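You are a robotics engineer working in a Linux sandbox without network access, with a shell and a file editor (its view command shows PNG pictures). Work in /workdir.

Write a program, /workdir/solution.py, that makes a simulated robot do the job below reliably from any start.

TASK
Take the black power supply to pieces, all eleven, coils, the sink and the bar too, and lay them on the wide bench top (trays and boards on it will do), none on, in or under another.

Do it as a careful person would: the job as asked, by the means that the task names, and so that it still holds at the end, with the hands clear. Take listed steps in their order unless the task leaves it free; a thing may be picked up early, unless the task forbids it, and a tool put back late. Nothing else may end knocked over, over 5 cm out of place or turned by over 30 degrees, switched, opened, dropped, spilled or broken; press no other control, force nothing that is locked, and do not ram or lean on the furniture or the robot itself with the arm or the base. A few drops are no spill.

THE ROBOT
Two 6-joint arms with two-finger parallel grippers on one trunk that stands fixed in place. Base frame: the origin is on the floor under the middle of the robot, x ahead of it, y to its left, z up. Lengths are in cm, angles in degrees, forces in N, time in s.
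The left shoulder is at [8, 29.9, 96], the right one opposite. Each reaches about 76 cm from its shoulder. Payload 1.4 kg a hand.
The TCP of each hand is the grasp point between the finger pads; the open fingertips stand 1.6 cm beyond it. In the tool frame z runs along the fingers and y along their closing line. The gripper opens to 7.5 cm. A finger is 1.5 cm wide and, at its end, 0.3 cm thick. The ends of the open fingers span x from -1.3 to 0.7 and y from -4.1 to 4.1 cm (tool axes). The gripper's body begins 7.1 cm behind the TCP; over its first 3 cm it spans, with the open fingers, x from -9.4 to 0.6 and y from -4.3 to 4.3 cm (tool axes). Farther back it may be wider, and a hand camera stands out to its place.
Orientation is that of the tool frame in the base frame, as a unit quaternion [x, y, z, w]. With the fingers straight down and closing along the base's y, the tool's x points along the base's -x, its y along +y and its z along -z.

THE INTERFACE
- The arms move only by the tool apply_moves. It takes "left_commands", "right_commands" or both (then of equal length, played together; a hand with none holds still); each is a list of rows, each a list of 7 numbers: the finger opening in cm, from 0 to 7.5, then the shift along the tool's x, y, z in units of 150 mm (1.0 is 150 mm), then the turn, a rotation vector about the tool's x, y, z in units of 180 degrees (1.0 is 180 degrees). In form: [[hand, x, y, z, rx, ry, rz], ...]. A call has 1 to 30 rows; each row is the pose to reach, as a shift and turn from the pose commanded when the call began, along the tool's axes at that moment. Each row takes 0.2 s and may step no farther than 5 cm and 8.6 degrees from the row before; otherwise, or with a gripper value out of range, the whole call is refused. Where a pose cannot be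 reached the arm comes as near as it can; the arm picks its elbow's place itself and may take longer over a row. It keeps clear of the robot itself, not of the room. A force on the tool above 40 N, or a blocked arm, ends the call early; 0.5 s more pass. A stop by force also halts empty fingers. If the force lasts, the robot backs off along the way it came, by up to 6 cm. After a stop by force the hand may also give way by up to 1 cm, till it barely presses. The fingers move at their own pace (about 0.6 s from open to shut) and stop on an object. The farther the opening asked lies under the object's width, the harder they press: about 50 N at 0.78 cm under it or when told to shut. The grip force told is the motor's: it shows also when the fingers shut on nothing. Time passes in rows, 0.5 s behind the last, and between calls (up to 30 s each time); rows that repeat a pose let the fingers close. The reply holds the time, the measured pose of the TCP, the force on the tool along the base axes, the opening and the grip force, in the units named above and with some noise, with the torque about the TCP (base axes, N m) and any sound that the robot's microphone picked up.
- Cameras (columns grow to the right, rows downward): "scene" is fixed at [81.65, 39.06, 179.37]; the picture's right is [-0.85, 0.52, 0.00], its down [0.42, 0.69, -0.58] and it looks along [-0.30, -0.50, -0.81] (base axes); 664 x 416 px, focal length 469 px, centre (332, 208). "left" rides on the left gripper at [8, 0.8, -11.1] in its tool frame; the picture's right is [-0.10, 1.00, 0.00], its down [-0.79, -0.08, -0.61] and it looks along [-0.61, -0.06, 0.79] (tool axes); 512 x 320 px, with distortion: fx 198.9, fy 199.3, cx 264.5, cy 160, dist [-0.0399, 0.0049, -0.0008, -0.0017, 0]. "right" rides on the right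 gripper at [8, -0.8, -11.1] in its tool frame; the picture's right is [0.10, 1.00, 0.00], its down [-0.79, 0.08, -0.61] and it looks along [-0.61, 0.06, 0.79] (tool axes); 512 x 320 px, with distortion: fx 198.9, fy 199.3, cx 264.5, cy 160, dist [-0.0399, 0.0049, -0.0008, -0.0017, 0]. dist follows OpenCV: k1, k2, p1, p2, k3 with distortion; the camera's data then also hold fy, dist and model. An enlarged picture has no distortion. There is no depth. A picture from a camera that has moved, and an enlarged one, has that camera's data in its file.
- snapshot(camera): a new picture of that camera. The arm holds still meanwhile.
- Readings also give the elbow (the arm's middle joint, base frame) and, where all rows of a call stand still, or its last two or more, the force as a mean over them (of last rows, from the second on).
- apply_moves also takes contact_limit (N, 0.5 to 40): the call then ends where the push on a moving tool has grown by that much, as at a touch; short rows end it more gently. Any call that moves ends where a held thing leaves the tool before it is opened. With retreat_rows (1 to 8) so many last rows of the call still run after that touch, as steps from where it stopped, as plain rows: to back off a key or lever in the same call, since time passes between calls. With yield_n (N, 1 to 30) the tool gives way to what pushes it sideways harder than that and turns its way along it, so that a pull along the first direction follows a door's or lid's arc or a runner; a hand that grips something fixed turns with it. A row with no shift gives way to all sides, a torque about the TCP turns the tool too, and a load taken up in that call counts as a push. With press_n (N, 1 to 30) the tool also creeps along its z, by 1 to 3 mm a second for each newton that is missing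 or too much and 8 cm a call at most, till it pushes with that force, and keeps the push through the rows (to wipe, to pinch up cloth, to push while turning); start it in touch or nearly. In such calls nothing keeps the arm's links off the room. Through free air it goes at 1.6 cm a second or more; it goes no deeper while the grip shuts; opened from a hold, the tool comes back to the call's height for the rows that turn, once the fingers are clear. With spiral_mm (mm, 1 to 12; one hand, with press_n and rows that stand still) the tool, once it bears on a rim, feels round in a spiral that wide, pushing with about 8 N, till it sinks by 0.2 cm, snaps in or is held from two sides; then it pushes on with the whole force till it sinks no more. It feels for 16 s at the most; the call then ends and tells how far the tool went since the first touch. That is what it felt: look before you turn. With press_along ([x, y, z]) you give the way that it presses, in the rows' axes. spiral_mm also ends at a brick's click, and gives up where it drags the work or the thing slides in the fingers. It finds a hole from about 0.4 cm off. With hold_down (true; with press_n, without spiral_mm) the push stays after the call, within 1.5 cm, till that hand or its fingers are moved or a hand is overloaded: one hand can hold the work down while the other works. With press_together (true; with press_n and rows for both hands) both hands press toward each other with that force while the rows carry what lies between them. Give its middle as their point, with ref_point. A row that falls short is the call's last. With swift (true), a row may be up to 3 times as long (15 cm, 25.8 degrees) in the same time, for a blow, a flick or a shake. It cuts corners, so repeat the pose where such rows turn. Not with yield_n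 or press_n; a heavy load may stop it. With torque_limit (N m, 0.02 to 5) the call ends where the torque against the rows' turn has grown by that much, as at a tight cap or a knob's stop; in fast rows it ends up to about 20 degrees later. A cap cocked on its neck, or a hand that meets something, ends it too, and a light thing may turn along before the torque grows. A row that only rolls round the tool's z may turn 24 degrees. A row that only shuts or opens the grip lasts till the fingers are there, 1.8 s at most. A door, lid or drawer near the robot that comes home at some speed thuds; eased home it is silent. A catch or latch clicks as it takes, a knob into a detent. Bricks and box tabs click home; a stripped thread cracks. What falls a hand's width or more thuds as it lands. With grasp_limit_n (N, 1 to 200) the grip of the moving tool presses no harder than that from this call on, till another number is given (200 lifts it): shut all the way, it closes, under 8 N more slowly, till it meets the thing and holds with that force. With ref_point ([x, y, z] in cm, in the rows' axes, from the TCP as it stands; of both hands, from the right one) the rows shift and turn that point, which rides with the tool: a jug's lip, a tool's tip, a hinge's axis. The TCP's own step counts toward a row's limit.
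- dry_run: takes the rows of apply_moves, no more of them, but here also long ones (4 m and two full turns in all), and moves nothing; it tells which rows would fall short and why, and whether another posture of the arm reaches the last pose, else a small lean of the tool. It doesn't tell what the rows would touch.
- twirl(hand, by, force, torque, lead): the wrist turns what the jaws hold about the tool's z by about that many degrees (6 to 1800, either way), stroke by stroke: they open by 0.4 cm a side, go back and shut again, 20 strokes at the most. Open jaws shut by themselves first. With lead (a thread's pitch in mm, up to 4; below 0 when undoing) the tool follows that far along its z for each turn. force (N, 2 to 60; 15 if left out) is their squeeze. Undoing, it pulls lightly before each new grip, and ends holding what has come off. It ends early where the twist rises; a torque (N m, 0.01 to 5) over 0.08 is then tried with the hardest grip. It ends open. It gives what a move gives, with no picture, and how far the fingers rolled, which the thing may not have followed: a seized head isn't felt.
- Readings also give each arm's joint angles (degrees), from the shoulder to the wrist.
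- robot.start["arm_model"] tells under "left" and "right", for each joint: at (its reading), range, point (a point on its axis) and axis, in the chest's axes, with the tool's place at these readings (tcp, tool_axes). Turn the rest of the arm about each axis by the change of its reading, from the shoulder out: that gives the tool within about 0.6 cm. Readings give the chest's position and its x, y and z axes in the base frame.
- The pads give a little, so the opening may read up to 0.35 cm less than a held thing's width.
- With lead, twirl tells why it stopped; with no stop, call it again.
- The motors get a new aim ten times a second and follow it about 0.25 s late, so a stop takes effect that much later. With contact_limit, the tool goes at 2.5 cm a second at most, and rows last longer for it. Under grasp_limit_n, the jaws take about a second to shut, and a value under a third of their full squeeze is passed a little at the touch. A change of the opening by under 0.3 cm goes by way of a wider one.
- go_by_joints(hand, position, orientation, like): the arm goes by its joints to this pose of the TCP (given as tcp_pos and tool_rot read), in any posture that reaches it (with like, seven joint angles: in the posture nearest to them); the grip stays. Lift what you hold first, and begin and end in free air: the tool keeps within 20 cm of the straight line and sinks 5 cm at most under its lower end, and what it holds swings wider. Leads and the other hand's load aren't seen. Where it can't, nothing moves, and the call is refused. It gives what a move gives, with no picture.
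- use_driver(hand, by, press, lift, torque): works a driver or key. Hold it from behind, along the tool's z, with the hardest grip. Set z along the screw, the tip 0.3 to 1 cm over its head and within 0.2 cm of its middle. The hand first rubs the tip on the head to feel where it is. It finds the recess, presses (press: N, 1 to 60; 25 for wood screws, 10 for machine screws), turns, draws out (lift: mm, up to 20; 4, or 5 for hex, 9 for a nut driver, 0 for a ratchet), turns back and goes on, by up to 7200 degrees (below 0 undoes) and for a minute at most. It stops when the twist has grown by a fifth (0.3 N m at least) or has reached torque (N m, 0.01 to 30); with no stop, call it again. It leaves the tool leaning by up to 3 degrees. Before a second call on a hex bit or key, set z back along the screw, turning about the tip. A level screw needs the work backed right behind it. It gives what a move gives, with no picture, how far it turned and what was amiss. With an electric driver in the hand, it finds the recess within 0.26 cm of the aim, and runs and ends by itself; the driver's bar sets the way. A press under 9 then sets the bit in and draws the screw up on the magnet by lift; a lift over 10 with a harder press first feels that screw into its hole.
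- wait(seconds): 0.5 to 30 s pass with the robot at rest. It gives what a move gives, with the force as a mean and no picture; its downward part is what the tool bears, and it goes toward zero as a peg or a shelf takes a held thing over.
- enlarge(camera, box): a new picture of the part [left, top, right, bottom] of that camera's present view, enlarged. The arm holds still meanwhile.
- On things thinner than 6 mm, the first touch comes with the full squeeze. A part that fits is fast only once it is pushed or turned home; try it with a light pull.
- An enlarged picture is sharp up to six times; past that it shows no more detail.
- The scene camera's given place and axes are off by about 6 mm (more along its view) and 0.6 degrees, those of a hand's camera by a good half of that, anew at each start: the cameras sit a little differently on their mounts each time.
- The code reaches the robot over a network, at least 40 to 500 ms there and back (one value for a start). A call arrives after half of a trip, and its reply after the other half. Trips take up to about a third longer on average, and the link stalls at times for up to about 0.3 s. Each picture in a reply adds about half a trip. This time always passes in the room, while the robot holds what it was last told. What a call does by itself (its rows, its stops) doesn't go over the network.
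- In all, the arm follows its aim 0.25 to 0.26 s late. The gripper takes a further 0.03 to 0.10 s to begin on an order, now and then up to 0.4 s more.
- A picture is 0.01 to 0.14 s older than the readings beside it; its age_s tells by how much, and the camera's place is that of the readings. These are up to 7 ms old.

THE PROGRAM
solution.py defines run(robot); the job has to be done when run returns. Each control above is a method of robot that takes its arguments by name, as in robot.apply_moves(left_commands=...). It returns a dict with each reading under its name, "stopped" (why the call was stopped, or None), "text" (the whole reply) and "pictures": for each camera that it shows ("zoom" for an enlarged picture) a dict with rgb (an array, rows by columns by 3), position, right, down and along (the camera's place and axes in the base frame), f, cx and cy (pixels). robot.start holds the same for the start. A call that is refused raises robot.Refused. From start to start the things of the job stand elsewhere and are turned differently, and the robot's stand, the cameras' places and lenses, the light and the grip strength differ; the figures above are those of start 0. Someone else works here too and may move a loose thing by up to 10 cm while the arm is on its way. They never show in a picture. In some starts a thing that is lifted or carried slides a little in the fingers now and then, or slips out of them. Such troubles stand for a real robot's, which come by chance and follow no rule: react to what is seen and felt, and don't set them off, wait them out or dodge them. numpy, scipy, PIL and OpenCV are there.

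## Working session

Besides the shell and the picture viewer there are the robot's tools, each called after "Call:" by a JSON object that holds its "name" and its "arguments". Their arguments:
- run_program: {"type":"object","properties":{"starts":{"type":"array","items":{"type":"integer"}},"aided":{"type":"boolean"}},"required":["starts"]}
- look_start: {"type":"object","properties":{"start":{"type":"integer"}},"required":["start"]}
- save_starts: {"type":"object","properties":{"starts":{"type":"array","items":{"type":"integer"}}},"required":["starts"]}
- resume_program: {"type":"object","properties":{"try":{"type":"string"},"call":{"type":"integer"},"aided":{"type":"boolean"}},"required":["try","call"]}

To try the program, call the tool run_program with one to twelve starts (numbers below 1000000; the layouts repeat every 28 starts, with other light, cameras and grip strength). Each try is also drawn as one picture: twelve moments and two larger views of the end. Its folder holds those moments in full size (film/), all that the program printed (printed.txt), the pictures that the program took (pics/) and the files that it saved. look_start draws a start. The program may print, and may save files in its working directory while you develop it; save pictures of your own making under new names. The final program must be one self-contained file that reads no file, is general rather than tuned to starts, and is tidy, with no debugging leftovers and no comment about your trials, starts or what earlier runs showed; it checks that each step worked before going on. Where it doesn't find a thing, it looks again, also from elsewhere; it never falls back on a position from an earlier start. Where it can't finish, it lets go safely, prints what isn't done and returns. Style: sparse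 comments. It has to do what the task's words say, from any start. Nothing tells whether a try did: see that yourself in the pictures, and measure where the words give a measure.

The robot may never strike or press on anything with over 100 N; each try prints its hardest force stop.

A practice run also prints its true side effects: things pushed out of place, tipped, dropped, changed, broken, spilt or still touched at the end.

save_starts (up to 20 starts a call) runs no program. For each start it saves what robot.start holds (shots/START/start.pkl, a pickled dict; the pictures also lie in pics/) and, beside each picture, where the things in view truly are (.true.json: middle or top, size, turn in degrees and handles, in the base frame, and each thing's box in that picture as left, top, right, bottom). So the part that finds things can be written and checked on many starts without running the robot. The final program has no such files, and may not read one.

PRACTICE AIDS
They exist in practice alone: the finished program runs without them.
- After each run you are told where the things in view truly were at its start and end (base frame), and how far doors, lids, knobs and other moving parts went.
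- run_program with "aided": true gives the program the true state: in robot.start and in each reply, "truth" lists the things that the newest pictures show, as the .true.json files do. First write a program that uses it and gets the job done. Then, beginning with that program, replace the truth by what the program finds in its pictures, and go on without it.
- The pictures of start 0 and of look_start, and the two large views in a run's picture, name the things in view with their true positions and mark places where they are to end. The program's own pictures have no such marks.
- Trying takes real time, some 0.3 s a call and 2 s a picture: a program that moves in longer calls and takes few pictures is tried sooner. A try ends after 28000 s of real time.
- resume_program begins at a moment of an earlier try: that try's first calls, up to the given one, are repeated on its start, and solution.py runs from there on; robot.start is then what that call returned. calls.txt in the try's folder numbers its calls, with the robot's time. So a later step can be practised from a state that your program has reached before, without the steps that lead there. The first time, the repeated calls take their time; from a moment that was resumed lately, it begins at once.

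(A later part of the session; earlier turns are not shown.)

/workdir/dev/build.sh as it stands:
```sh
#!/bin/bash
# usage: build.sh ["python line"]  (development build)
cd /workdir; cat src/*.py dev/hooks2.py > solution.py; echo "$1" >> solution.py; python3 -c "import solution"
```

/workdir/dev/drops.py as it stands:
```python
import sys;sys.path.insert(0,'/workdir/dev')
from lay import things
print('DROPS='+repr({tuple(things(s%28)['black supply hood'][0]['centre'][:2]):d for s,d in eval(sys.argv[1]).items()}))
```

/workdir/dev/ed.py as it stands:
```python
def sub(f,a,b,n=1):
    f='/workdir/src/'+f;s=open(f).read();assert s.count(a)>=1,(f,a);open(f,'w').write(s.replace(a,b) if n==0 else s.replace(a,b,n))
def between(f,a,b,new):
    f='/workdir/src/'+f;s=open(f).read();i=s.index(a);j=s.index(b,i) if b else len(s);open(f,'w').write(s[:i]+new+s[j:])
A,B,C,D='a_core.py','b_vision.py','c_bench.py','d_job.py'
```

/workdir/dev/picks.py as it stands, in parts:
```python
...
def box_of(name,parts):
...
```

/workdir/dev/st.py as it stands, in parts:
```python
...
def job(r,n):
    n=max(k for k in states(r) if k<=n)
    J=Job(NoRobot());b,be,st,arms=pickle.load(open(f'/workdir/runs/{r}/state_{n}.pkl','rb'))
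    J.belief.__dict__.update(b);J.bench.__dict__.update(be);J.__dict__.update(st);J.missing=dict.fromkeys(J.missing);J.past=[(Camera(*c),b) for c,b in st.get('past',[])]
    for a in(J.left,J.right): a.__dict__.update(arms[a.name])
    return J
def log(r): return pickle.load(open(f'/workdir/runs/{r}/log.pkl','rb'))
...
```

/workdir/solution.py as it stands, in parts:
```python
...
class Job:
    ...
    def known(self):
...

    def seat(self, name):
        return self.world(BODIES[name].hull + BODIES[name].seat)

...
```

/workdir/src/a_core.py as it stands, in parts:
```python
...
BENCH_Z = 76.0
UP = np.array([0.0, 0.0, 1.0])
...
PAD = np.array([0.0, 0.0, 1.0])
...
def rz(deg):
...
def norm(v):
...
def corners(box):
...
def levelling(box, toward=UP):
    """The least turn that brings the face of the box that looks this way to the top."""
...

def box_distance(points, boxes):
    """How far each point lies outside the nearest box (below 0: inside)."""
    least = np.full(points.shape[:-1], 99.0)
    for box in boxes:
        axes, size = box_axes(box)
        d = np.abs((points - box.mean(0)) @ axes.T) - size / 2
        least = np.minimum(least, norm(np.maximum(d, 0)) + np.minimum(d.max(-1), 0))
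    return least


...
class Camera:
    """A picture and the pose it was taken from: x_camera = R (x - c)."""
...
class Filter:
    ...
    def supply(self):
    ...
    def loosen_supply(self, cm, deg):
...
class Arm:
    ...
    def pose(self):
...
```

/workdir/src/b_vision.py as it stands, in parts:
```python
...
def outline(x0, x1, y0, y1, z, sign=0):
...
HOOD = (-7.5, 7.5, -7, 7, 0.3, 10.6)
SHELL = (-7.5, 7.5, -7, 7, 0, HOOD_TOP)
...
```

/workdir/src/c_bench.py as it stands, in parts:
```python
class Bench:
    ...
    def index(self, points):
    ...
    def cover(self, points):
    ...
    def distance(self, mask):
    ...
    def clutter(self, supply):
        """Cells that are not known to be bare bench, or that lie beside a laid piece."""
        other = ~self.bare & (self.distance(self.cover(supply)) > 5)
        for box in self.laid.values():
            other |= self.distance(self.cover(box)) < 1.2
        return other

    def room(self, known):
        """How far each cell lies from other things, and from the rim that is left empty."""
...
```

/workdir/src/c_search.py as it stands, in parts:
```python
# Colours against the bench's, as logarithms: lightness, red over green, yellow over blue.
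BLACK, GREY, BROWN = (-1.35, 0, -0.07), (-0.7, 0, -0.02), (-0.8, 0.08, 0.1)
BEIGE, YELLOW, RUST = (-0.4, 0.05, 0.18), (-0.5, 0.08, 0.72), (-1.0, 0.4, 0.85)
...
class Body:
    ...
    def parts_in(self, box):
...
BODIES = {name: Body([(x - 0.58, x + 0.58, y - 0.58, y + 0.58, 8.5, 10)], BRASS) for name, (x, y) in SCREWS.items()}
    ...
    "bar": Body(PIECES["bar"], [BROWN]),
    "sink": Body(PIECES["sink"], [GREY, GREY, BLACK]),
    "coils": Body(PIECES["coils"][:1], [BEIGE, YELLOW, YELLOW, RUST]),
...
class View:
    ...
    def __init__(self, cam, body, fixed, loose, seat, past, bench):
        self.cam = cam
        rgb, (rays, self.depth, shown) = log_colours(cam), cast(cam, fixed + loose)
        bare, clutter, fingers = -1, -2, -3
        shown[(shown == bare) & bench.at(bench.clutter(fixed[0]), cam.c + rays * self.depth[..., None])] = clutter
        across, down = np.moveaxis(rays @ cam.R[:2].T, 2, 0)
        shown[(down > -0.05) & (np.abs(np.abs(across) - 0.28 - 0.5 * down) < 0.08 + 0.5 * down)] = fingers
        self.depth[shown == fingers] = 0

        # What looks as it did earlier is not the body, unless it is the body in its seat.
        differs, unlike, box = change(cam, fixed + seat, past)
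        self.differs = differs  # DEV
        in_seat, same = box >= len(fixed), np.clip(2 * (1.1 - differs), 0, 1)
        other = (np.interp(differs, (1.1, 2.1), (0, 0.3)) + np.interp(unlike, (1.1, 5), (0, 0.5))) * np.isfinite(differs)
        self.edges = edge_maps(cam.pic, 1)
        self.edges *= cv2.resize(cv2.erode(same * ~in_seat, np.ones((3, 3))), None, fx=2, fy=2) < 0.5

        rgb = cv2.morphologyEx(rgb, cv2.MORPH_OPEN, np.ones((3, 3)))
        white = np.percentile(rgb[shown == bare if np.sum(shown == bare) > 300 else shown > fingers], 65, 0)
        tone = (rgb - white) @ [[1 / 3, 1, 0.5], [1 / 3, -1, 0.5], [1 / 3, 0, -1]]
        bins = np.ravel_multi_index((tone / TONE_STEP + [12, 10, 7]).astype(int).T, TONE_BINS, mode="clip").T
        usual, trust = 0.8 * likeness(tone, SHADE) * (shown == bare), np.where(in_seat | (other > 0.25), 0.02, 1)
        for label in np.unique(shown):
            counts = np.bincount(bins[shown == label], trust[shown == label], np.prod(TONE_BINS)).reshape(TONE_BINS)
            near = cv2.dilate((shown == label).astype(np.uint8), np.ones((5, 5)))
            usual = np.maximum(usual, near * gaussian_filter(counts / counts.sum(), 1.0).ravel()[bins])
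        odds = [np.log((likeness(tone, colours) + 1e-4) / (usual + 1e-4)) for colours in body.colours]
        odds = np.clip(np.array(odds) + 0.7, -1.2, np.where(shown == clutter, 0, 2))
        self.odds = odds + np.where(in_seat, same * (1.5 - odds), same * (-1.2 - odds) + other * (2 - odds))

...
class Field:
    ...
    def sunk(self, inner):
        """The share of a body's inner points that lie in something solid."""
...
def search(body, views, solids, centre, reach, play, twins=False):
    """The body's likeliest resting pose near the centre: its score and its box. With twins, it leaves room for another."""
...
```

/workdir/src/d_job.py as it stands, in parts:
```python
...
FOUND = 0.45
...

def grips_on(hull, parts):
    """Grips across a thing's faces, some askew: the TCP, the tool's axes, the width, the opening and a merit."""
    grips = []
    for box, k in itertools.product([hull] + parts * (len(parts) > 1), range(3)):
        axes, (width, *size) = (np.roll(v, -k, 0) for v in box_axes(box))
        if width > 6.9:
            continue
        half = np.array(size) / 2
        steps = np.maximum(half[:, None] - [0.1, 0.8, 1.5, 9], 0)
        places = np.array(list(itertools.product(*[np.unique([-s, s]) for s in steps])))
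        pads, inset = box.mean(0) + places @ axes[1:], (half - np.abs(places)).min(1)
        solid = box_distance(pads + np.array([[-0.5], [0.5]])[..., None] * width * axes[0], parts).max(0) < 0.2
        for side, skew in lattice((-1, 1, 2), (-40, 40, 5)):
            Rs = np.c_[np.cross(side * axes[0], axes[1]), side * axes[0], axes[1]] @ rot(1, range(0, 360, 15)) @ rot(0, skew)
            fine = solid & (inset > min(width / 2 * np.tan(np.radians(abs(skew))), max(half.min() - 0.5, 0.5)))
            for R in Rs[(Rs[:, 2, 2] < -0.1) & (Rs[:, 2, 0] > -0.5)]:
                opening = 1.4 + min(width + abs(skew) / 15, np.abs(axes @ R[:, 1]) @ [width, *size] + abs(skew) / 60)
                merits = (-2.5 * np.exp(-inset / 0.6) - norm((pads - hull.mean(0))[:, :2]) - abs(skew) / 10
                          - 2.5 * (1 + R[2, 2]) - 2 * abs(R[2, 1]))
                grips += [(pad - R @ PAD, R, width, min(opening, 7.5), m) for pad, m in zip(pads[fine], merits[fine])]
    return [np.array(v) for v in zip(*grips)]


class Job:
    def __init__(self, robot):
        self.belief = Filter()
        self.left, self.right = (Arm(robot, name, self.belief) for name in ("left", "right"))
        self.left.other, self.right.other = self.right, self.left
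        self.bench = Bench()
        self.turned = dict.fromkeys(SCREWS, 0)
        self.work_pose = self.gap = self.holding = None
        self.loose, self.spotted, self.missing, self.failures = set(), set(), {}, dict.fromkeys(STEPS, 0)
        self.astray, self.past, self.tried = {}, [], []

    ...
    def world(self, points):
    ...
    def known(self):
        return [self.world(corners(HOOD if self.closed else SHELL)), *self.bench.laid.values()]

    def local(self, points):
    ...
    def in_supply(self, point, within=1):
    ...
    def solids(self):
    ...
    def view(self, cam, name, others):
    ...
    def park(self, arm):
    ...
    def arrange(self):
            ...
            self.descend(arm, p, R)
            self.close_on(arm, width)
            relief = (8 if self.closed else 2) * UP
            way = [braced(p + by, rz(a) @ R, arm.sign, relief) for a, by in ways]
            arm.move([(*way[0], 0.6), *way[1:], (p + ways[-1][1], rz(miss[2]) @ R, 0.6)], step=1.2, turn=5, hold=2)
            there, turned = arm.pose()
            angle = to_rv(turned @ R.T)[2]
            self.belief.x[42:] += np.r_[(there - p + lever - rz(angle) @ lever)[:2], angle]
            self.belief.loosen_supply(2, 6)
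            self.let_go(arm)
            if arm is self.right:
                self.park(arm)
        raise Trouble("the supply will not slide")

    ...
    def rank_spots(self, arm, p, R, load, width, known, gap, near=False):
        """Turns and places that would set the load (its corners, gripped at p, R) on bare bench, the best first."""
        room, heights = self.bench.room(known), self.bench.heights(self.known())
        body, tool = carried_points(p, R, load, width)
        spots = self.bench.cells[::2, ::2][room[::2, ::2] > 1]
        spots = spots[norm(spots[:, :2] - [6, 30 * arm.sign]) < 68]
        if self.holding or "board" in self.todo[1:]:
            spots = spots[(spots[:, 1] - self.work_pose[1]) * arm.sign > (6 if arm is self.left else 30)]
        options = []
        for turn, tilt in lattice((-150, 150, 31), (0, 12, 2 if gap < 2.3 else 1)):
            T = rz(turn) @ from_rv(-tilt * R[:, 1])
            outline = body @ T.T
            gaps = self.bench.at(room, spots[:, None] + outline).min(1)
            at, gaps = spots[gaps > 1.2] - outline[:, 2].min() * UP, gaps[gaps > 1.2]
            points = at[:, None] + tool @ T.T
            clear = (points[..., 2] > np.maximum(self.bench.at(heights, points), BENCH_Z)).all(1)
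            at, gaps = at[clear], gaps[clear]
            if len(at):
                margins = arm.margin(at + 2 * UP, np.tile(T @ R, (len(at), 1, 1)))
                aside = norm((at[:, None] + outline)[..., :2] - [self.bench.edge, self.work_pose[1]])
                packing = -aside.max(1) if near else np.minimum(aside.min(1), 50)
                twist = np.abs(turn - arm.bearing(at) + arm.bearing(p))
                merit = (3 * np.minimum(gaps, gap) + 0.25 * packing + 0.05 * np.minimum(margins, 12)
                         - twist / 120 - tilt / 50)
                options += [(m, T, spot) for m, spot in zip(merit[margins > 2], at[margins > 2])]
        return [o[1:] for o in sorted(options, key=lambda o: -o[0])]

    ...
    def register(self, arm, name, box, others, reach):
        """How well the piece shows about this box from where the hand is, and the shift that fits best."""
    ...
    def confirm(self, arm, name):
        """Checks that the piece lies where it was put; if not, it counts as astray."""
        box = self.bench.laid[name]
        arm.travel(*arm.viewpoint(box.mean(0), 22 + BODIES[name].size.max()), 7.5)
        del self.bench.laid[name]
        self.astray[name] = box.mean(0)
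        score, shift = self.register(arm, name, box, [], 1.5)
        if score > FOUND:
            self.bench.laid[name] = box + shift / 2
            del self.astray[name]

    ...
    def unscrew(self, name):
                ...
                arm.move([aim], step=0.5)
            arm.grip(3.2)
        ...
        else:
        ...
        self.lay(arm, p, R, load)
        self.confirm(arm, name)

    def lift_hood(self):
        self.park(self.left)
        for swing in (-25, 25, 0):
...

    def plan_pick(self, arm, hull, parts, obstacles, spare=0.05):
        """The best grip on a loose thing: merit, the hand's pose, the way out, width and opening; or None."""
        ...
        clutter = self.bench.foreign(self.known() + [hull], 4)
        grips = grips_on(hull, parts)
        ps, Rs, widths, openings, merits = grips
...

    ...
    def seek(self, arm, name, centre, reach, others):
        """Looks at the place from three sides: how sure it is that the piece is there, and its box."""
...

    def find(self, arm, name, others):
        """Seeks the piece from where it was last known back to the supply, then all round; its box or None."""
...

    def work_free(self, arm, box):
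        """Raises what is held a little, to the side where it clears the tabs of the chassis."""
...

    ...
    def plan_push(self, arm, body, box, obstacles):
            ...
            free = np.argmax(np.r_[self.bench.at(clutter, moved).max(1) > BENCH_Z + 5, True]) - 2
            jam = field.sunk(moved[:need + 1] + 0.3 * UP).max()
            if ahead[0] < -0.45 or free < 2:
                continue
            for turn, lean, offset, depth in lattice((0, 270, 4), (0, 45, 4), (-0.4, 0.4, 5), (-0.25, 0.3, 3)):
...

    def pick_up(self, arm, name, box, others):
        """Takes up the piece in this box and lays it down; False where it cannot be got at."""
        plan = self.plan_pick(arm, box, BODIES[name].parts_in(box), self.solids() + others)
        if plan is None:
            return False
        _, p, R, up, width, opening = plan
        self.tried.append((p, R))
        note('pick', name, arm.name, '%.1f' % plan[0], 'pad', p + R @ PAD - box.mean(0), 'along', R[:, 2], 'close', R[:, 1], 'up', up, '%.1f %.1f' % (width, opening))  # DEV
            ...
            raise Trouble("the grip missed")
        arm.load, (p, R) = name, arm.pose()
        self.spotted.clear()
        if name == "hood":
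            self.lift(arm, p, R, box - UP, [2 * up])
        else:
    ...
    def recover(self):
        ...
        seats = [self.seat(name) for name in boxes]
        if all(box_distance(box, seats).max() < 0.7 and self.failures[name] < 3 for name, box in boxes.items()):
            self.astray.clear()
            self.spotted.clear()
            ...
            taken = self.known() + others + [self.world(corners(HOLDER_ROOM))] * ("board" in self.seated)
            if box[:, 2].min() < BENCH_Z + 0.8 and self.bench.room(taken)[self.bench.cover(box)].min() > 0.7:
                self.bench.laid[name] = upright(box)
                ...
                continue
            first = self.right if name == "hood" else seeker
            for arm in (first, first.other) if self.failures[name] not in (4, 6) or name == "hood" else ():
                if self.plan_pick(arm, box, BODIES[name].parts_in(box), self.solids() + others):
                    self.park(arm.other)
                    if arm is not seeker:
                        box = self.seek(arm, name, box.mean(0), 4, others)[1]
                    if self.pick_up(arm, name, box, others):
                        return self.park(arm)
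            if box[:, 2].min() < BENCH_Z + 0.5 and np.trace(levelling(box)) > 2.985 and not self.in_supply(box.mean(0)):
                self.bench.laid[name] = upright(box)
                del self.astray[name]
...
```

```bash
cd /workdir && cp -r src dev/src_029 && python3 - <<'EOF'
import sys;sys.path.insert(0,'dev')
from ed import *
S='c_search.py'
sub(S,"BLACK, GREY, BROWN = (-1.35, 0, -0.07), (-0.7, 0, -0.02), (-0.8, 0.08, 0.1)","BLACK, GREY, SILVER, BROWN = (-1.35, 0, -0.07), (-0.7, 0, -0.02), (-0.35, 0.02, 0.02), (-0.8, 0.08, 0.1)")
sub(S,"[GREY, GREY, BLACK]","[SILVER, GREY, GREY, BLACK]")
sub(S,"near = cv2.dilate((shown == label).astype(np.uint8), np.ones((5, 5)))","near = cv2.dilate((shown == label).astype(np.uint8), np.ones((11, 11) if label >= len(fixed) else (5, 5)))")
sub(D,"def grips_on(hull, parts):","def grips_on(hull, parts, play):")
sub(D,"opening = 1.4 + min(","opening = play + min(")
sub(D,"def plan_pick(self, arm, hull, parts, obstacles, spare=0.05):","def plan_pick(self, arm, hull, parts, obstacles, spare=0.05, play=1.4):")
sub(D,"grips = grips_on(hull, parts)","grips = grips_on(hull, parts, play)")
sub(D,"""            at, gaps = spots[gaps > 1.2] - outline[:, 2].min() * UP, gaps[gaps > 1.2]
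""","""            fall = np.clip(outline[:, 2].min() - (tool @ T[2]).min() + 0.1, 0, 0.6)
            at, gaps = spots[gaps > 1.2] + (fall - outline[:, 2].min()) * UP, gaps[gaps > 1.2]
""")
sub(D,"- twist / 120 - tilt / 50)","- twist / 120 - tilt / 50 - 3 * fall)")
between(D,"    def find(self, arm, name, others):","    def work_free(",'''    def candidates(self, arm, name, centres, others):
        """Rough finds about these places: a clear one at once, the two best of the rest at the end."""
        found = []
        for centre in centres:
            centre[0] = np.clip(centre[0], max(self.bench.edge + 5, 32), self.bench.edge + 28)
            if norm(centre[:2] - [6, 30 * arm.sign]) < 70:
                found.append(self.seek(arm, name, centre, 13, others))
                if found[-1][0] > 1:
                    yield found.pop()
        yield from [f for f in sorted(found, key=lambda f: -f[0])[:2] if f[0] > FOUND / 2]

    def find(self, arm, name, others):
        """Seeks the piece from where it was last known back to the supply, then all round; its box or None."""
        if name in self.spotted:
            score, box = self.seek(arm, name, self.astray[name], 4, others)
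            if score > 2 * FOUND:
                return box
        last, guess = np.r_[self.astray[name][:2], BENCH_Z + 3], (FOUND / 3, None)
        home = last if name in self.set_down else self.world(3 * UP)
        line = np.linspace(home, last, int(norm(last - home) / 16 + 1.55))[::-1]
        for centres in (line, last + 18 * rz(np.arange(0, 360, 60))[..., 0]):
            for first, rough in self.candidates(arm, name, centres, others):
                score, box = self.seek(arm, name, rough.mean(0), 4, others)
                inside = self.in_supply(box.mean(0)) and name not in self.set_down
                if score > (FOUND if inside or box[:, 2].min() < BENCH_Z + 0.8 else 2 * FOUND):
                    return box
                if inside and norm((box - rough).mean(0)) < 2.5 and (first + score) / 2 > guess[0]:
                    guess = (first + score) / 2, box
            if guess[0] > 0.8 * FOUND:
                break
        return guess[1]

''')
sub(D,"self.astray, self.past, self.tried = {}, [], []","self.astray, self.past, self.tried, self.set_down = {}, [], [], set()")
sub(D,"""        self.astray[name] = box.mean(0)
        score, shift = self.register(""","""        self.astray[name] = box.mean(0)
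        self.set_down.add(name)
        score, shift = self.register(""")
sub(D,"""        arm.load, (p, R) = name, arm.pose()
        self.spotted.clear()
""","""        arm.load, (p, R) = name, arm.pose()
        self.spotted.clear()
        self.set_down.discard(name)
""")
sub(D,"""    def pick_up(self, arm, name, box, others):
        \"\"\"Takes up the piece in this box and lays it down; False where it cannot be got at.\"\"\"
        plan = self.plan_pick(arm, box, BODIES[name].parts_in(box), self.solids() + others)
        if plan is None:
            return False
        _, p, R, up, width, opening = plan
""","""    def best_pick(self, arms, name, box, others):
        \"\"\"An arm and its grip, or None. The second arm and narrow openings are for when nothing else is good.\"\"\"
        best = (-np.inf, None)
        for (spare, play), arm in itertools.product(((0.05, 1.4), (-0.1, 0.8)), arms):
            if best[0] < -5:
                plan = self.plan_pick(arm, box, BODIES[name].parts_in(box), self.solids() + others, spare, play)
                if plan and plan[0] - arms.index(arm) > best[0]:
                    best = plan[0] - arms.index(arm), (arm, plan)
        return best[1]

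    def pick_up(self, arm, plan, name, box, others):
        _, p, R, up, width, opening = plan
""")
sub(D,"""        self.confirm(arm, name)
        return True

    def put_off""","""        self.confirm(arm, name)
        self.park(arm)

    def put_off""")
between(D,"            first = self.right if name == \"hood\" else seeker","            if box[:, 2].min() < BENCH_Z + 0.5 and",'''            first = self.right if name == "hood" else seeker
            pick = (name == "hood" or self.failures[name] not in (4, 6)) and self.best_pick([first, first.other], name, box, others)
            if pick and pick[0] is not seeker:
                self.park(seeker)
                box = self.seek(seeker.other, name, box.mean(0), 4, others)[1]
                pick = self.best_pick([seeker.other], name, box, others)
                self.park(seeker.other)
            if pick:
                return self.pick_up(*pick, name, box, others)
''')
sub(D,"""        if all(box_distance(box, seats).max() < 0.7 and self.failures[name] < 3 for name, box in boxes.items()):
""","""        near = 1.8 if "hood" in boxes else 0.7
        if all(box_distance(box, seats).max() < near and self.failures[name] < 3 for name, box in boxes.items()):
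""")
sub(D,"""        return [self.world(corners(HOOD if self.closed else SHELL)), *self.bench.laid.values()]
""","""        unseen = [corners((x - 5, x + 5, y - 5, y + 5, BENCH_Z, BENCH_Z + 4))
                  for name, (x, y, _) in self.missing.items() if name in self.set_down]
        return [self.world(corners(HOOD if self.closed else SHELL)), *self.bench.laid.values(), *unseen]
""")
sub(D,"""            jam = field.sunk(moved[:need + 1] + 0.3 * UP).max()
""","""            jam = field.sunk(moved[:need + 1] + 0.3 * UP)
            free, jam = min(free, np.argmax(np.r_[jam > jam[0] + 0.02, True]) + 2), jam.max()
""")
sub(D,"self.belief.loosen_supply(2, 6)\n        return True","self.belief.loosen_supply(2, 6)\n        return True")
EOF
sed -i 's/J.missing=dict.fromkeys(J.missing)/J.missing=dict.fromkeys(J.missing,np.zeros(3))/' dev/st.py
dev/build.sh ""; export OMP_NUM_THREADS=1; cat > /tmp/t4.py <<'EOF'
import sys;sys.path.insert(0,'/workdir/dev')
from picks import *
for a in sys.argv[1:]:
    r,n=a.split(':');n=int(n);J=job(r,n-1);e=[e for e in log(r) if e['n']==n and e['tag']=='seek'][0];J.belief.x=e['x'];J.tried=[];name=e['args'][0]
    box=box_of(name,e['boxes']);T=J.belief.supply[0].T;print(a,name,J.local(box.mean(0)))
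    t=time.time();arm,pl=J.best_pick([J.left,J.right],name,box,e['args'][3][len(J.solids()):]) or (J.left,None)
    print('  ',arm.name,'%.1fs'%(time.time()-t),pl and ('%.1f'%pl[0],'pad',T@(pl[1]+pl[2]@PAD-box.mean(0)),'along',T@pl[2][:,2],'close',T@pl[2][:,1],'up',T@pl[3],'%.1f %.1f'%pl[4:]))
EOF
python3 /tmp/t4.py 029_start107:439 029_start107:472 029_start107:505 029_start107:586 025_start22:249 &
cat > dev/phantoms.py <<'EOF'
import sys;sys.path.insert(0,'/workdir/dev')
from seeks import *
from multiprocessing import Pool
def one(a):
    r,n=a;J=job(r,n-1);es=[e for e in log(r) if e['n']==n and e['tag']=='seek'];J.belief.x=es[0]['x'];name,_,_,solids,centre,reach=es[0]['args'];others=solids[len(J.solids()):]
    vs=[J.view(Camera(e['pic'],*e['args'][1:3]),name,others) for e in es];s,box=search(BODIES[name],vs,solids,centre,reach,es[0]['play'])
    return '%d %s r%d at %s: %.2f %s'%(n,name,reach,centre[:2],s,box.mean(0))
if __name__=='__main__':
    cv2.setNumThreads(1);C=[(a.split(':')[0],int(n)) for a in sys.argv[1:] for n in a.split(':')[1].split(',')]
    with Pool(2) as p: print('\n'.join(p.map(one,C)))
EOF
grep -o "^\[[0-9]* [0-9]*\] seek sink left \[[^]]*\] [0-9]* [-0-9.]*" runs/029_start109/printed.txt | sed -n 3,16p; python3 dev/phantoms.py 029_start109:411,438,444,459,465,471,477,483,489,504; wait
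```

```text
[438 824] seek sink left [61.5  30.07 79.  ] 13 0.28
[444 842] seek sink left [54.78 16.41 79.  ] 13 1.14
[453 867] seek sink left [52.94  9.84 78.69] 4 0.06
[459 891] seek sink left [69.98 42.27 78.37] 4 0.14
[465 907] seek sink left [65.   30.07 79.  ] 13 0.26
[471 927] seek sink left [65.   45.66 79.  ] 13 0.23
[477 945] seek sink left [52.5  45.66 79.  ] 13 0.33
[483 965] seek sink left [43.5  30.07 79.  ] 13 0.58
[492 990] seek sink left [52.5  14.49 79.  ] 13 -0.02
[498 1013] seek sink left [65.   14.49 79.  ] 13 0.32
[504 1035] seek sink left [45.52 40.45 81.05] 4 0.46
[522 1085] seek sink left [45.7  35.66 79.  ] 13 0.46
[528 1104] seek sink left [46.57 19.85 79.  ] 13 0.52
[537 1129] seek sink left [47.44  4.05 79.  ] 13 0.37
029_start107:439 second coil [3.63 4.41 2.07]
   left 26.7s ('-8.0', 'pad', array([0., 0., 0.]), 'along', array([ 0.48,  0.12, -0.87]), 'close', array([-0.28,  0.96, -0.02]), 'up', array([-0.48, -0.12,  0.87]), '3.7 4.5')
029_start107:472 second coil [3.82 4.03 2.1 ]
   left 24.9s ('-8.1', 'pad', array([-0.01,  0.04,  1.1 ]), 'along', array([-0.06,  0.46, -0.88]), 'close', array([-0.99, -0.13, -0.  ]), 'up', array([-0., -0.,  1.]), '3.6 4.4')
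029_start107:505 second coil [3.98 4.15 2.12]
   right 33.8s ('-7.7', 'pad', array([0., 0., 0.]), 'along', array([-0.22, -0.02, -0.97]), 'close', array([ 0.05, -1.  ,  0.01]), 'up', array([-0.  ,  0.01,  1.  ]), '3.6 4.4')
029_start107:586 second coil [3.6  4.57 2.09]
   right 15.1s ('-7.7', 'pad', array([0., 0., 0.]), 'along', array([-0.03, -0.05, -1.  ]), 'close', array([ 0.3 , -0.95,  0.04]), 'up', array([0.03, 0.05, 1.  ]), '3.7 4.5')
025_start22:249 fan [-2.96 -3.3   4.04]
   left 31.0s ('-10.4', 'pad', array([-2.42, -0.21, -0.49]), 'along', array([ 0.71, -0.18, -0.68]), 'close', array([ 0.4 , -0.69,  0.6 ]), 'up', array([-0.71,  0.18,  0.68]), '2.3 6.4')multiprocessing.pool.RemoteTraceback: 
"""
Traceback (most recent call last):
  File "/workdir/dev/phantoms.py", line 5, in one
    r,n=a;J=job(r,n-1);es=[e for e in log(r) if e['n']==n and e['tag']=='seek'];J.belief.x=es[0]['x'];name,_,_,solids,centre,reach=es[0]['args'];others=solids[len(J.solids()):]
                                                                                           ~~^^^
IndexError: list index out of range
"""

The above exception was the direct cause of the following exception:

Traceback (most recent call last):
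  File "/workdir/dev/phantoms.py", line 10, in <module>
    with Pool(2) as p: print('\n'.join(p.map(one,C)))
                                       ~~~~~^^^^^^^
IndexError: list index out of range
```

```bash
cd /workdir && export OMP_NUM_THREADS=1; python3 dev/phantoms.py 029_start109:411,438,444,459,465,471,477,483,504,522,528,537
```

```text
411 sink r4 at [52.32  5.83]: 1.60 [52.5   6.02 81.09]
438 sink r13 at [61.5  30.07]: 0.68 [60.7  29.61 77.07]
444 sink r13 at [54.78 16.41]: 1.16 [52.66  9.6  79.51]
459 sink r4 at [69.98 42.27]: 0.15 [69.42 42.36 78.52]
465 sink r13 at [65.   30.07]: 0.36 [61.13 29.82 76.6 ]
471 sink r13 at [65.   45.66]: 0.22 [70.25 42.38 76.68]
477 sink r13 at [52.5  45.66]: 0.39 [59.46 31.82 78.56]
483 sink r13 at [43.5  30.07]: 0.45 [45.54 40.52 79.77]
504 sink r4 at [45.52 40.45]: 0.36 [45.72 40.41 81.48]
522 sink r13 at [45.7  35.66]: 0.42 [46.44 39.05 81.04]
528 sink r13 at [46.57 19.85]: 0.52 [36.8  11.49 78.32]
537 sink r13 at [47.44  4.05]: 0.45 [37.26 -0.83 77.04]
```

```bash
cd /workdir && export OMP_NUM_THREADS=1; python3 dev/odds.py 029_start109:438 029_start109:465 029_start109:528 029_start109:537 2>&1 | tail -3
```

```text
   truth []
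   truth [(array([61.64, 29.15, 76.6 ]), (65.0, 90))]
   truth [(array([61.73, 28.94, 76.6 ]), (65.0, 90))]
```

View /workdir/viz/a.png

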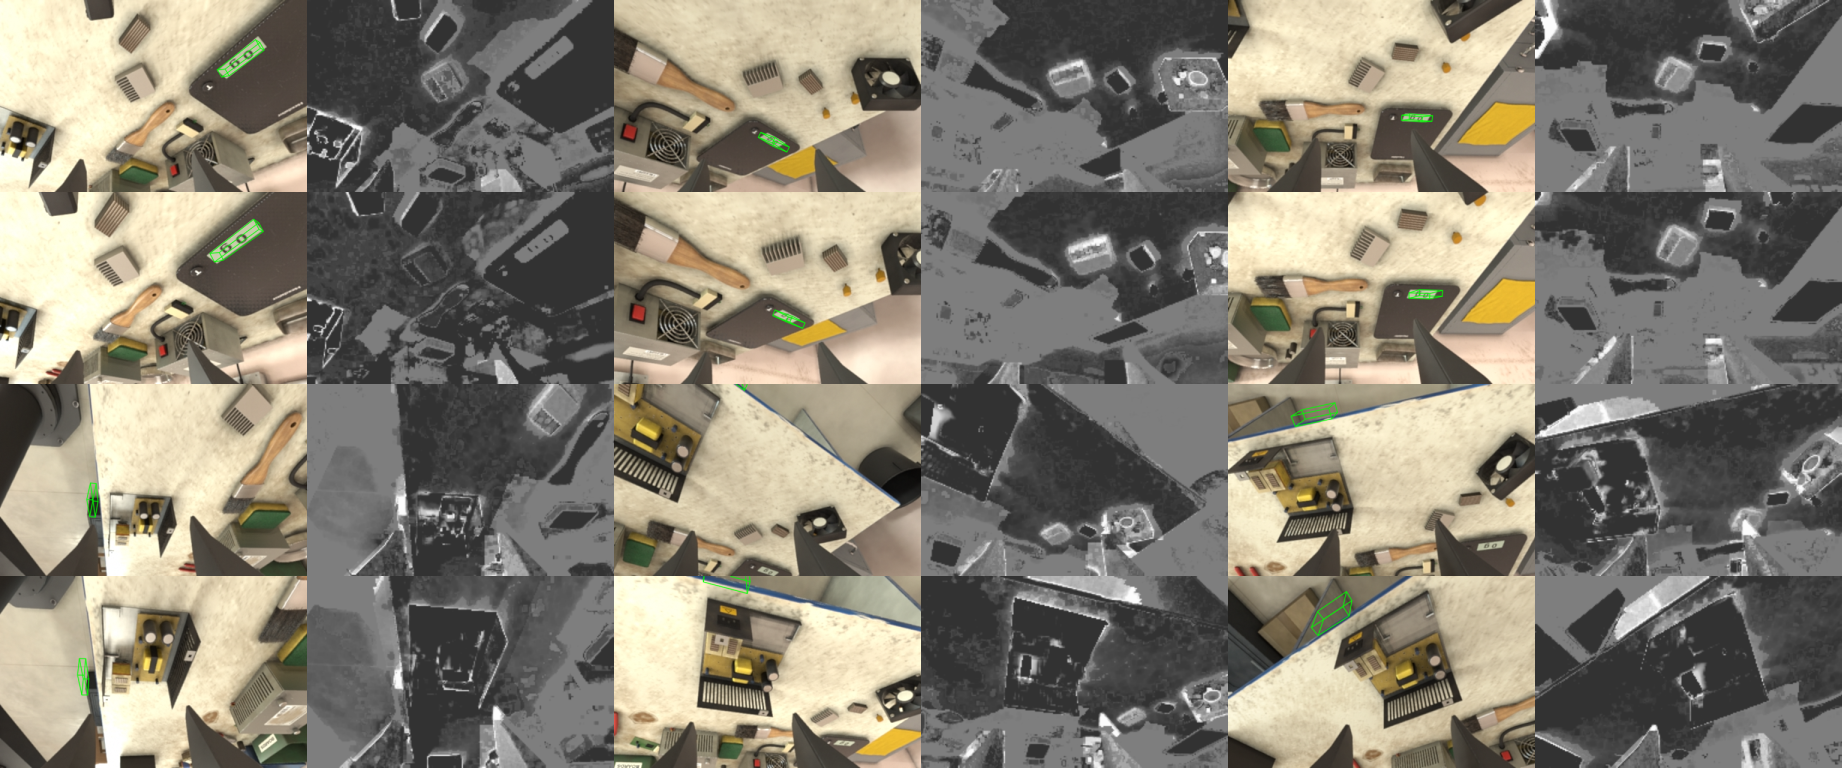

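```bash
cd /workdir && python3 - <<'EOF'
import sys;sys.path.insert(0,'dev')
from ed import *
S='c_search.py'
sub(S,"np.where(shown == clutter, 0, 2))","np.where((shown == clutter) | (shown >= len(fixed)), 0, 2))")
sub(C,"other = ~self.bare & (self.distance(self.cover(supply)) > 5)","other = ~self.bare & (self.distance(self.cover(supply)) > 5) | (self.cells[..., 0] < self.edge + 0.5)")
sub(D,"""        if name in self.spotted:
            score, box = self.seek(arm, name, self.astray[name], 4, others)
            if score > 2 * FOUND:
                return box
""","""        if name in self.spotted | self.set_down:
            score, box = self.seek(arm, name, self.astray[name], 4, others)
            if score > (0.6 * FOUND if name in self.set_down and on_bench(box) else 2 * FOUND):
                return box
""")
sub(D,"""                inside = self.in_supply(box.mean(0)) and name not in self.set_down
                if score > (FOUND if inside or box[:, 2].min() < BENCH_Z + 0.8 else 2 * FOUND):
                    return box
                if inside and norm(""","""                likely = name not in self.set_down if self.in_supply(box.mean(0)) else on_bench(box)
                if score > (FOUND if likely else 2 * FOUND):
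                    return box
                if likely and norm(""")
sub(D,"if box[:, 2].min() < BENCH_Z + 0.8 and self.bench.room(taken)","if on_bench(box) and self.bench.room(taken)")
sub(D,"if box[:, 2].min() < BENCH_Z + 0.5 and np.trace(levelling(box))","if on_bench(box) and np.trace(levelling(box))")
sub(A,"def box_distance(points, boxes):","""def on_bench(box):
    return box[:, 2].min() < BENCH_Z + 0.8


def box_distance(points, boxes):""")
EOF
dev/build.sh ""; export OMP_NUM_THREADS=1; python3 dev/phantoms.py 029_start109:438,459,465,471,477,483,492,498,504,522,528,537; python3 dev/regs.py 026 | grep -v hood
```

```text
438 sink r13 at [61.5  30.07]: 0.68 [61.19 29.72 76.97]
459 sink r4 at [69.98 42.27]: 0.15 [69.42 42.36 78.52]
465 sink r13 at [65.   30.07]: 0.25 [66.56 39.87 78.7 ]
471 sink r13 at [65.   45.66]: 0.21 [70.21 42.53 77.85]
477 sink r13 at [52.5  45.66]: 0.51 [59.69 31.17 77.97]
483 sink r13 at [43.5  30.07]: 0.13 [36.56 26.86 78.49]
492 sink r13 at [52.5  14.49]: 0.23 [58.2  27.07 79.49]
498 sink r13 at [65.   14.49]: 0.26 [70.94 10.33 76.96]
504 sink r4 at [45.52 40.45]: 0.13 [45.17 40.92 81.73]
522 sink r13 at [45.7  35.66]: 0.23 [36.74 34.13 78.42]
528 sink r13 at [46.57 19.85]: 0.59 [59.88 29.72 78.23]
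537 sink r13 at [47.44  4.05]: 0.27 [37.9   0.88 78.49]
far screw    [1.37 1.48 1.17 1.68 1.65] elsewhere [-0.19 -0.2  -0.16 -0.23 -0.22]
near screw   [1.16 1.41 0.58 1.22 1.32 1.21] elsewhere [-0.17 -0.19  0.15 -0.18 -0.2  -0.19]
fan          [1.38 1.8  1.74 1.66 1.45 1.8 ] elsewhere [-0.19 -0.14 -0.18 -0.27 -0.35  0.19]
bar          [2.24 1.7  1.85 1.92 1.05 2.2 ] elsewhere [-0.32 -0.27 -0.34 -0.3  -0.44 -0.29]
sink         [0.8  0.92 1.13 0.97 1.28 1.09] elsewhere [ 0.03  0.17 -0.06 -0.17  0.12 -0.04]
second coil  [1.   1.23 1.79 1.01 0.72 1.72] elsewhere [-0.12 -0.16  0.01 -0.2  -0.38 -0.16]
coils        [1.11 1.69 1.35 1.07 1.1  1.18] elsewhere [ 0.55 -0.29 -0.22  0.13  0.49 -0.2 ]
core         [0.98 0.85 0.61 0.71 1.05 0.95] elsewhere [-0.23 -0.21 -0.47 -0.12 -0.27 -0.14]
board        [2.39 2.11 2.32 2.3  2.16 2.13] elsewhere [0. 0. 0. 0. 0. 0.]
```

```bash
cd /workdir && python3 - <<'EOF'
import sys;sys.path.insert(0,'dev')
from ed import *
sub(D,"if name in self.set_down and on_bench(box) else","if name in self.set_down and self.on_bare_bench(box) else")
sub(D,"if self.in_supply(box.mean(0)) else on_bench(box)","if self.in_supply(box.mean(0)) else self.on_bare_bench(box)")
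sub(D,"    def seat(self, name):","""    def on_bare_bench(self, box):
        middle, foreign = box.mean(0), self.bench.foreign(self.known(), 3)
        return on_bench(box) and middle[0] > self.bench.edge + 0.5 and not self.bench.at(foreign, middle)

    def seat(self, name):""")
EOF
dev/build.sh "LIMIT=3000;HALT=('put off',);$(python3 dev/drops.py "{110:{'hood':9,'sink':7,'coils':11},111:{'far screw':3,'fan':7,'sink':11},112:{'hood':15,'sink':16,'core':6},113:{'near screw':6,'fan':15,'core':13}}")"; tail -1 solution.py
```

```text
LIMIT=3000;HALT=('put off',);DROPS={(37.7, 15.7): {'hood': 9, 'sink': 7, 'coils': 11}, (37.9, 10.2): {'far screw': 3, 'fan': 7, 'sink': 11}, (49.2, 18.3): {'hood': 15, 'sink': 16, 'core': 6}, (43.9, 5.4): {'near screw': 6, 'fan': 15, 'core': 13}}
```

Call:
{"name": "run_program", "arguments": {"starts": [110,111,112,113], "aided": true}}

```text
start 110: the program ran to its end; ended at 1253 s after 609 calls; force stops 0; side effects: none; picture: runs/030_start110/film.png
truly, at the start (base frame, cm): wide bench top top [45.0, -7.0, 76.0], turned -90.0 degrees; black supply chassis middle [37.7, 15.7, 80.1], turned -88.0 degrees; supply circuit board middle [39.7, 15.8, 78.7], turned -88.0 degrees; black supply hood middle [37.7, 15.7, 81.4], turned -88.0 degrees; brass hood screw middle [43.7, 21.0, 84.9], turned -88.0 degrees; brass hood screw middle [31.7, 10.5, 84.9], turned -88.0 degrees; dust brush middle [55.0, 28.0, 76.8], turned -86.0 degrees; thumb screw middle [59.2, 10.0, 84.9], turned -90.0 degrees; scrap scale tare button middle [55.4, 46.0, 77.9], slid to -0.0 (shut 0.0, open 0.2); sleeved loom middle [63.9, 29.6, 76.8]; mended supply connector middle [62.5, 36.0, 76.5], turned 0.0 degrees; start bridge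 middle [62.5, 38.0, 76.5], turned 0.0 degrees; supply rocker switch middle [67.4, 26.6, 80.6], turned to -11.0 degrees (shut -11.0, open 11.0); sponge middle [64.5, 18.0, 77.6]; supply fan wheel middle [69.3, 33.9, 80.3], turned to 0.0 degrees (shut 0.0, open 360.0); supply hood middle [65.0, 5.0, 80.4], turned -90.0 degrees
truly, at the end (base frame, cm): wide bench top top [45.0, -7.0, 76.0], turned -90.0 degrees; black supply chassis middle [42.8, 3.6, 80.1], turned -97.0 degrees; supply circuit board middle [29.2, 13.1, 77.9], turned -88.0 degrees; leaved steel core middle [36.5, 41.7, 78.5], turned -29.0 degrees; taped choke coil middle [28.8, 42.1, 77.8], turned -20.0 degrees; black supply hood middle [35.5, -51.0, 81.1], turned 179.0 degrees; brass hood screw middle [35.0, 53.6, 77.1], turned 34.0 degrees; brass hood screw middle [29.9, 52.7, 77.1], turned -156.0 degrees; copper coil middle [55.2, -31.0, 77.8], turned -125.0 degrees; choke core middle [56.5, -39.2, 77.8], turned -70.0 degrees; copper coil middle [56.5, -37.9, 77.8], turned -70.0 degrees; choke core middle [55.6, -29.7, 77.8], turned -125.0 degrees; copper coil middle [57.3, -40.2, 77.8], turned -70.0 degrees; copper coil middle [56.6, -28.9, 77.8], turned -125.0 degrees; dust brush middle [55.0, 28.0, 76.8], turned -86.0 degrees; steel yoke middle [58.1, -31.5, 77.8], turned -125.0 degrees
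truly, parts that move: scrap scale tare button slides from 0 (shut) to 2 (open) mm: -0 at the start, -0 to -0 on the way, -0 at the end; supply rocker switch turns from -11 (shut) to 11 (open) degrees: -11 at the start, -11 to -11 on the way, -11 at the end; supply fan wheel turns from 0 (shut) to 360 (open) degrees: 0 at the start, 0 to 0 on the way, 0 at the end
8321 2.3516539448833953 [ 0.2  0.8 -2.6] 3.55
[599 1234] lay board [29.   13.   79.13] turn [ 0.  0. 10.]
[601 1240] >> left hand out of reach, approached as far as the arm can: row 7 (row 7: the arm would meet the robot's body; short by 0.9 cm and 0.0 degrees)
[601 1240] down [-0.11  0.11  0.45] [ 0.1  0.  -1.4] 3.55
[606 1246] register board 2.41 [ 0.  -0.3  0. ]
Done.
[609 1253] end wall 2303

start 111: the program ran to its end; ended at 1052 s after 544 calls; force stops 0; side effects: none; picture: runs/030_start111/film.png
truly, at the start (base frame, cm): wide bench top top [50.0, -2.0, 76.0], turned -90.0 degrees; black supply chassis middle [37.9, 10.2, 80.1], turned -91.0 degrees; dusty supply fan middle [32.5, 13.2, 80.2], turned -91.0 degrees; black supply hood middle [37.9, 10.2, 81.4], turned -91.0 degrees; brass hood screw middle [44.2, 15.1, 84.9], turned -91.0 degrees; brass hood screw middle [31.6, 5.3, 84.9], turned -91.0 degrees; dust brush middle [60.0, 33.0, 76.8], turned -86.0 degrees; supply hood middle [70.0, 10.0, 80.4], turned -90.0 degrees; choke core middle [60.6, -24.7, 77.8], turned -125.0 degrees
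truly, at the end (base frame, cm): wide bench top top [50.0, -2.0, 76.0], turned -90.0 degrees; black supply chassis middle [42.1, 2.6, 80.1], turned -100.0 degrees; supply circuit board middle [39.3, 19.8, 77.9], turned -30.0 degrees; leaved steel core middle [46.6, 43.6, 78.5], turned -31.0 degrees; black supply hood middle [42.0, -50.1, 81.1], turned 173.0 degrees; brass hood screw middle [48.5, 10.0, 76.7], turned 11.0 degrees; brass hood screw middle [37.9, 52.7, 77.1], turned -170.0 degrees; dust brush middle [60.0, 33.0, 76.8], turned -86.0 degrees; choke core middle [61.5, -34.2, 77.8], turned -70.0 degrees; copper coil middle [61.5, -32.9, 77.8], turned -70.0 degrees; copper coil middle [60.2, -26.0, 77.8], turned -125.0 degrees; copper coil middle [62.3, -35.2, 77.8], turned -70.0 degrees; scrap scale tare button middle [60.4, 51.0, 77.9], slid to -0.0 (shut 0.0, open 0.2); choke core middle [60.6, -24.7, 77.8], turned -125.0 degrees; copper coil middle [61.6, -23.9, 77.8], turned -125.0 degrees; steel yoke middle [64.4, -33.1, 77.8], turned -70.0 degrees
truly, parts that move: scrap scale tare button slides from 0 (shut) to 2 (open) mm: -0 at the start, -0 to -0 on the way, -0 at the end; supply fan wheel turns from 0 (shut) to 360 (open) degrees: 0 at the start, 0 to 0 on the way, 0 at the end; supply rocker switch turns from -11 (shut) to 11 (open) degrees: -11 at the start, -11 to -11 on the way, -11 at the end
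1.3 [-0.04 -0.01  0.06]
[526 1012] sight l score 0.44 share 0.59 surprise 42.2 [ 0.59 -0.56 -0.34]
[531 1021] >> heard: pop
[531 1021] pull 1.605046118812112 1.2287443690389495 [ 0.1  0.7 -2.4] 3.55
[535 1033] lay board [39.   20.   79.13] turn [ 0.  0. 70.]
[537 1040] down [ 0.   -0.04  0.01] [-0.8  0.6  2. ] 3.55
[541 1046] register board 2.56 [ 0.15 -0.45  0.  ]
Done.
[544 1052] end wall 1884

start 112: the program ran to its end; ended at 1005 s after 491 calls; force stops 0; side effects: none; picture: runs/030_start112/film.png
truly, at the start (base frame, cm): wide bench top top [55.0, -7.0, 76.0], turned -90.0 degrees; black supply chassis middle [49.2, 18.3, 80.1], turned -46.0 degrees; dusty supply fan middle [43.1, 16.6, 80.2], turned -46.0 degrees; black supply hood middle [49.2, 18.3, 81.4], turned -46.0 degrees; brass hood screw middle [48.2, 10.4, 84.9], turned -46.0 degrees
truly, at the end (base frame, cm): wide bench top top [55.0, -7.0, 76.0], turned -90.0 degrees; black supply chassis middle [43.1, 3.4, 80.1], turned -98.0 degrees; supply circuit board middle [40.6, 20.9, 77.9], turned -89.0 degrees; dusty supply fan middle [53.5, 45.6, 80.0], turned -50.0 degrees; leaved steel core middle [49.8, 38.9, 77.1], turned 51.0 degrees; taped choke coil middle [39.4, 43.7, 77.8], turned -48.0 degrees; black supply hood middle [49.0, -55.2, 83.5], turned -142.0 degrees; brass hood screw middle [48.3, 51.2, 77.1], turned -179.0 degrees; copper coil middle [65.2, -31.0, 77.8], turned -125.0 degrees; choke core middle [65.6, -29.7, 77.8], turned -125.0 degrees; choke core middle [66.5, -39.2, 77.8], turned -70.0 degrees; copper coil middle [66.5, -37.9, 77.8], turned -70.0 degrees; copper coil middle [67.3, -40.2, 77.8], turned -70.0 degrees; dust brush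 middle [65.0, 28.0, 76.8], turned -86.0 degrees; copper coil middle [66.6, -28.9, 77.8], turned -125.0 degrees
truly, parts that move: scrap scale tare button slides from 0 (shut) to 2 (open) mm: -0 at the start, -0 to -0 on the way, -0 at the end; supply rocker switch turns from -11 (shut) to 11 (open) degrees: -11 at the start, -11 to -11 on the way, -11 at the end; supply fan wheel turns from 0 (shut) to 360 (open) degrees: 0 at the start, 0 to 0 on the way, 0 at the end
surprise 5.1 [ 0.17 -0.11  0.04]
[470 962] sight l score 0.45 share 0.57 surprise 28.4 [ 0.41 -0.48 -0.21]
[478 974] >> heard: pop
[478 974] pull 1.266315133780111 1.5427903223763195 [ 0.5 -0.2 -2.3] 3.55
[482 986] lay board [40.   21.   79.05] turn [-0.  0. 10.]
[484 993] down [0.05 0.05 0.09] [-0.8 -0.1  1. ] 3.55
[488 998] register board 2.33 [ 0.   -0.15  0.  ]
Done.
[491 1005] end wall 1808

start 113: the program ran to its end; ended at 844 s after 481 calls; force stops 0; side effects: none; picture: runs/030_start113/film.png
truly, at the start (base frame, cm): wide bench top top [45.0, -7.0, 76.0], turned -90.0 degrees; black supply chassis middle [43.9, 5.4, 80.1], turned -91.0 degrees; dusty supply fan middle [38.5, 8.5, 80.2], turned -91.0 degrees; black supply hood middle [43.9, 5.4, 81.4], turned -91.0 degrees; brass hood screw middle [50.2, 10.2, 84.9], turned -91.0 degrees; brass hood screw middle [37.6, 0.6, 84.9], turned -91.0 degrees; scrap scale tare button middle [55.4, 46.0, 77.9], slid to -0.0 (shut 0.0, open 0.2); choke core middle [55.6, -29.7, 77.8], turned -125.0 degrees; dust brush middle [55.0, 28.0, 76.8], turned -86.0 degrees; pliers middle [60.4, -17.8, 76.8], turned -15.0 degrees; copper coil middle [55.2, -31.0, 77.8], turned -125.0 degrees; copper coil middle [56.6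, -28.9, 77.8], turned -125.0 degrees; thumb screw middle [59.2, 10.0, 84.9], turned -90.0 degrees; start bridge middle [62.5, 38.0, 76.5], turned 0.0 degrees; scrap scale middle [64.0, 51.5, 76.9], turned -90.0 degrees
truly, at the end (base frame, cm): wide bench top top [45.0, -7.0, 76.0], turned -90.0 degrees; black supply chassis middle [40.5, 2.6, 80.1], turned -98.0 degrees; supply circuit board middle [37.0, 19.5, 77.9], turned -29.0 degrees; dusty supply fan middle [41.7, 30.8, 77.2], turned 35.0 degrees; taped choke coil middle [47.9, 41.8, 77.8], turned -30.0 degrees; black supply hood middle [39.7, -55.8, 81.1], turned -179.0 degrees; brass hood screw middle [40.4, 51.1, 77.1], turned 0.0 degrees; brass hood screw middle [35.1, 52.9, 77.1], turned -166.0 degrees; copper coil middle [55.2, -31.0, 77.8], turned -125.0 degrees; copper coil middle [56.5, -37.9, 77.8], turned -70.0 degrees; choke core middle [55.6, -29.7, 77.8], turned -125.0 degrees; copper coil middle [57.3, -40.2, 77.8], turned -70.0 degrees; scrap scale tare button middle [55.4, 46.0, 77.9], slid to -0.0 (shut 0.0, open 0.2); copper coil middle [56.6, -28.9, 77.8], turned -125.0 degrees; steel yoke middle [58.1, -31.5, 77.8], turned -125.0 degrees; dust brush middle [55.0, 28.0, 76.8], turned -86.0 degrees
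truly, parts that move: scrap scale tare button slides from 0 (shut) to 2 (open) mm: -0 at the start, -0 to -0 on the way, -0 at the end; supply rocker switch turns from -11 (shut) to 11 (open) degrees: -11 at the start, -11 to -11 on the way, -11 at the end; supply fan wheel turns from 0 (shut) to 360 (open) degrees: 0 at the start, 0 to 0 on the way, 0 at the end
prise 35.4 [ 0.58 -0.51 -0.15]
[467 811] >> heard: pop
[467 811] pull 1.748915557541963 0.9841566936270851 [ 1.3 -1.3 -3.1] 3.57
[468 813] pull 1.2446652454624285 2.680156726448317 [-0.3  0.4 -2.5] 3.57
[472 824] lay board [38.   19.   79.19] turn [ 0.  0. 70.]
[474 832] down [-0.18  0.08 -0.01] [-0.1  0.7  3.6] 3.57
[478 837] register board 2.54 [ 0.   -0.15  0.  ]
Done.
[481 844] end wall 1571
```

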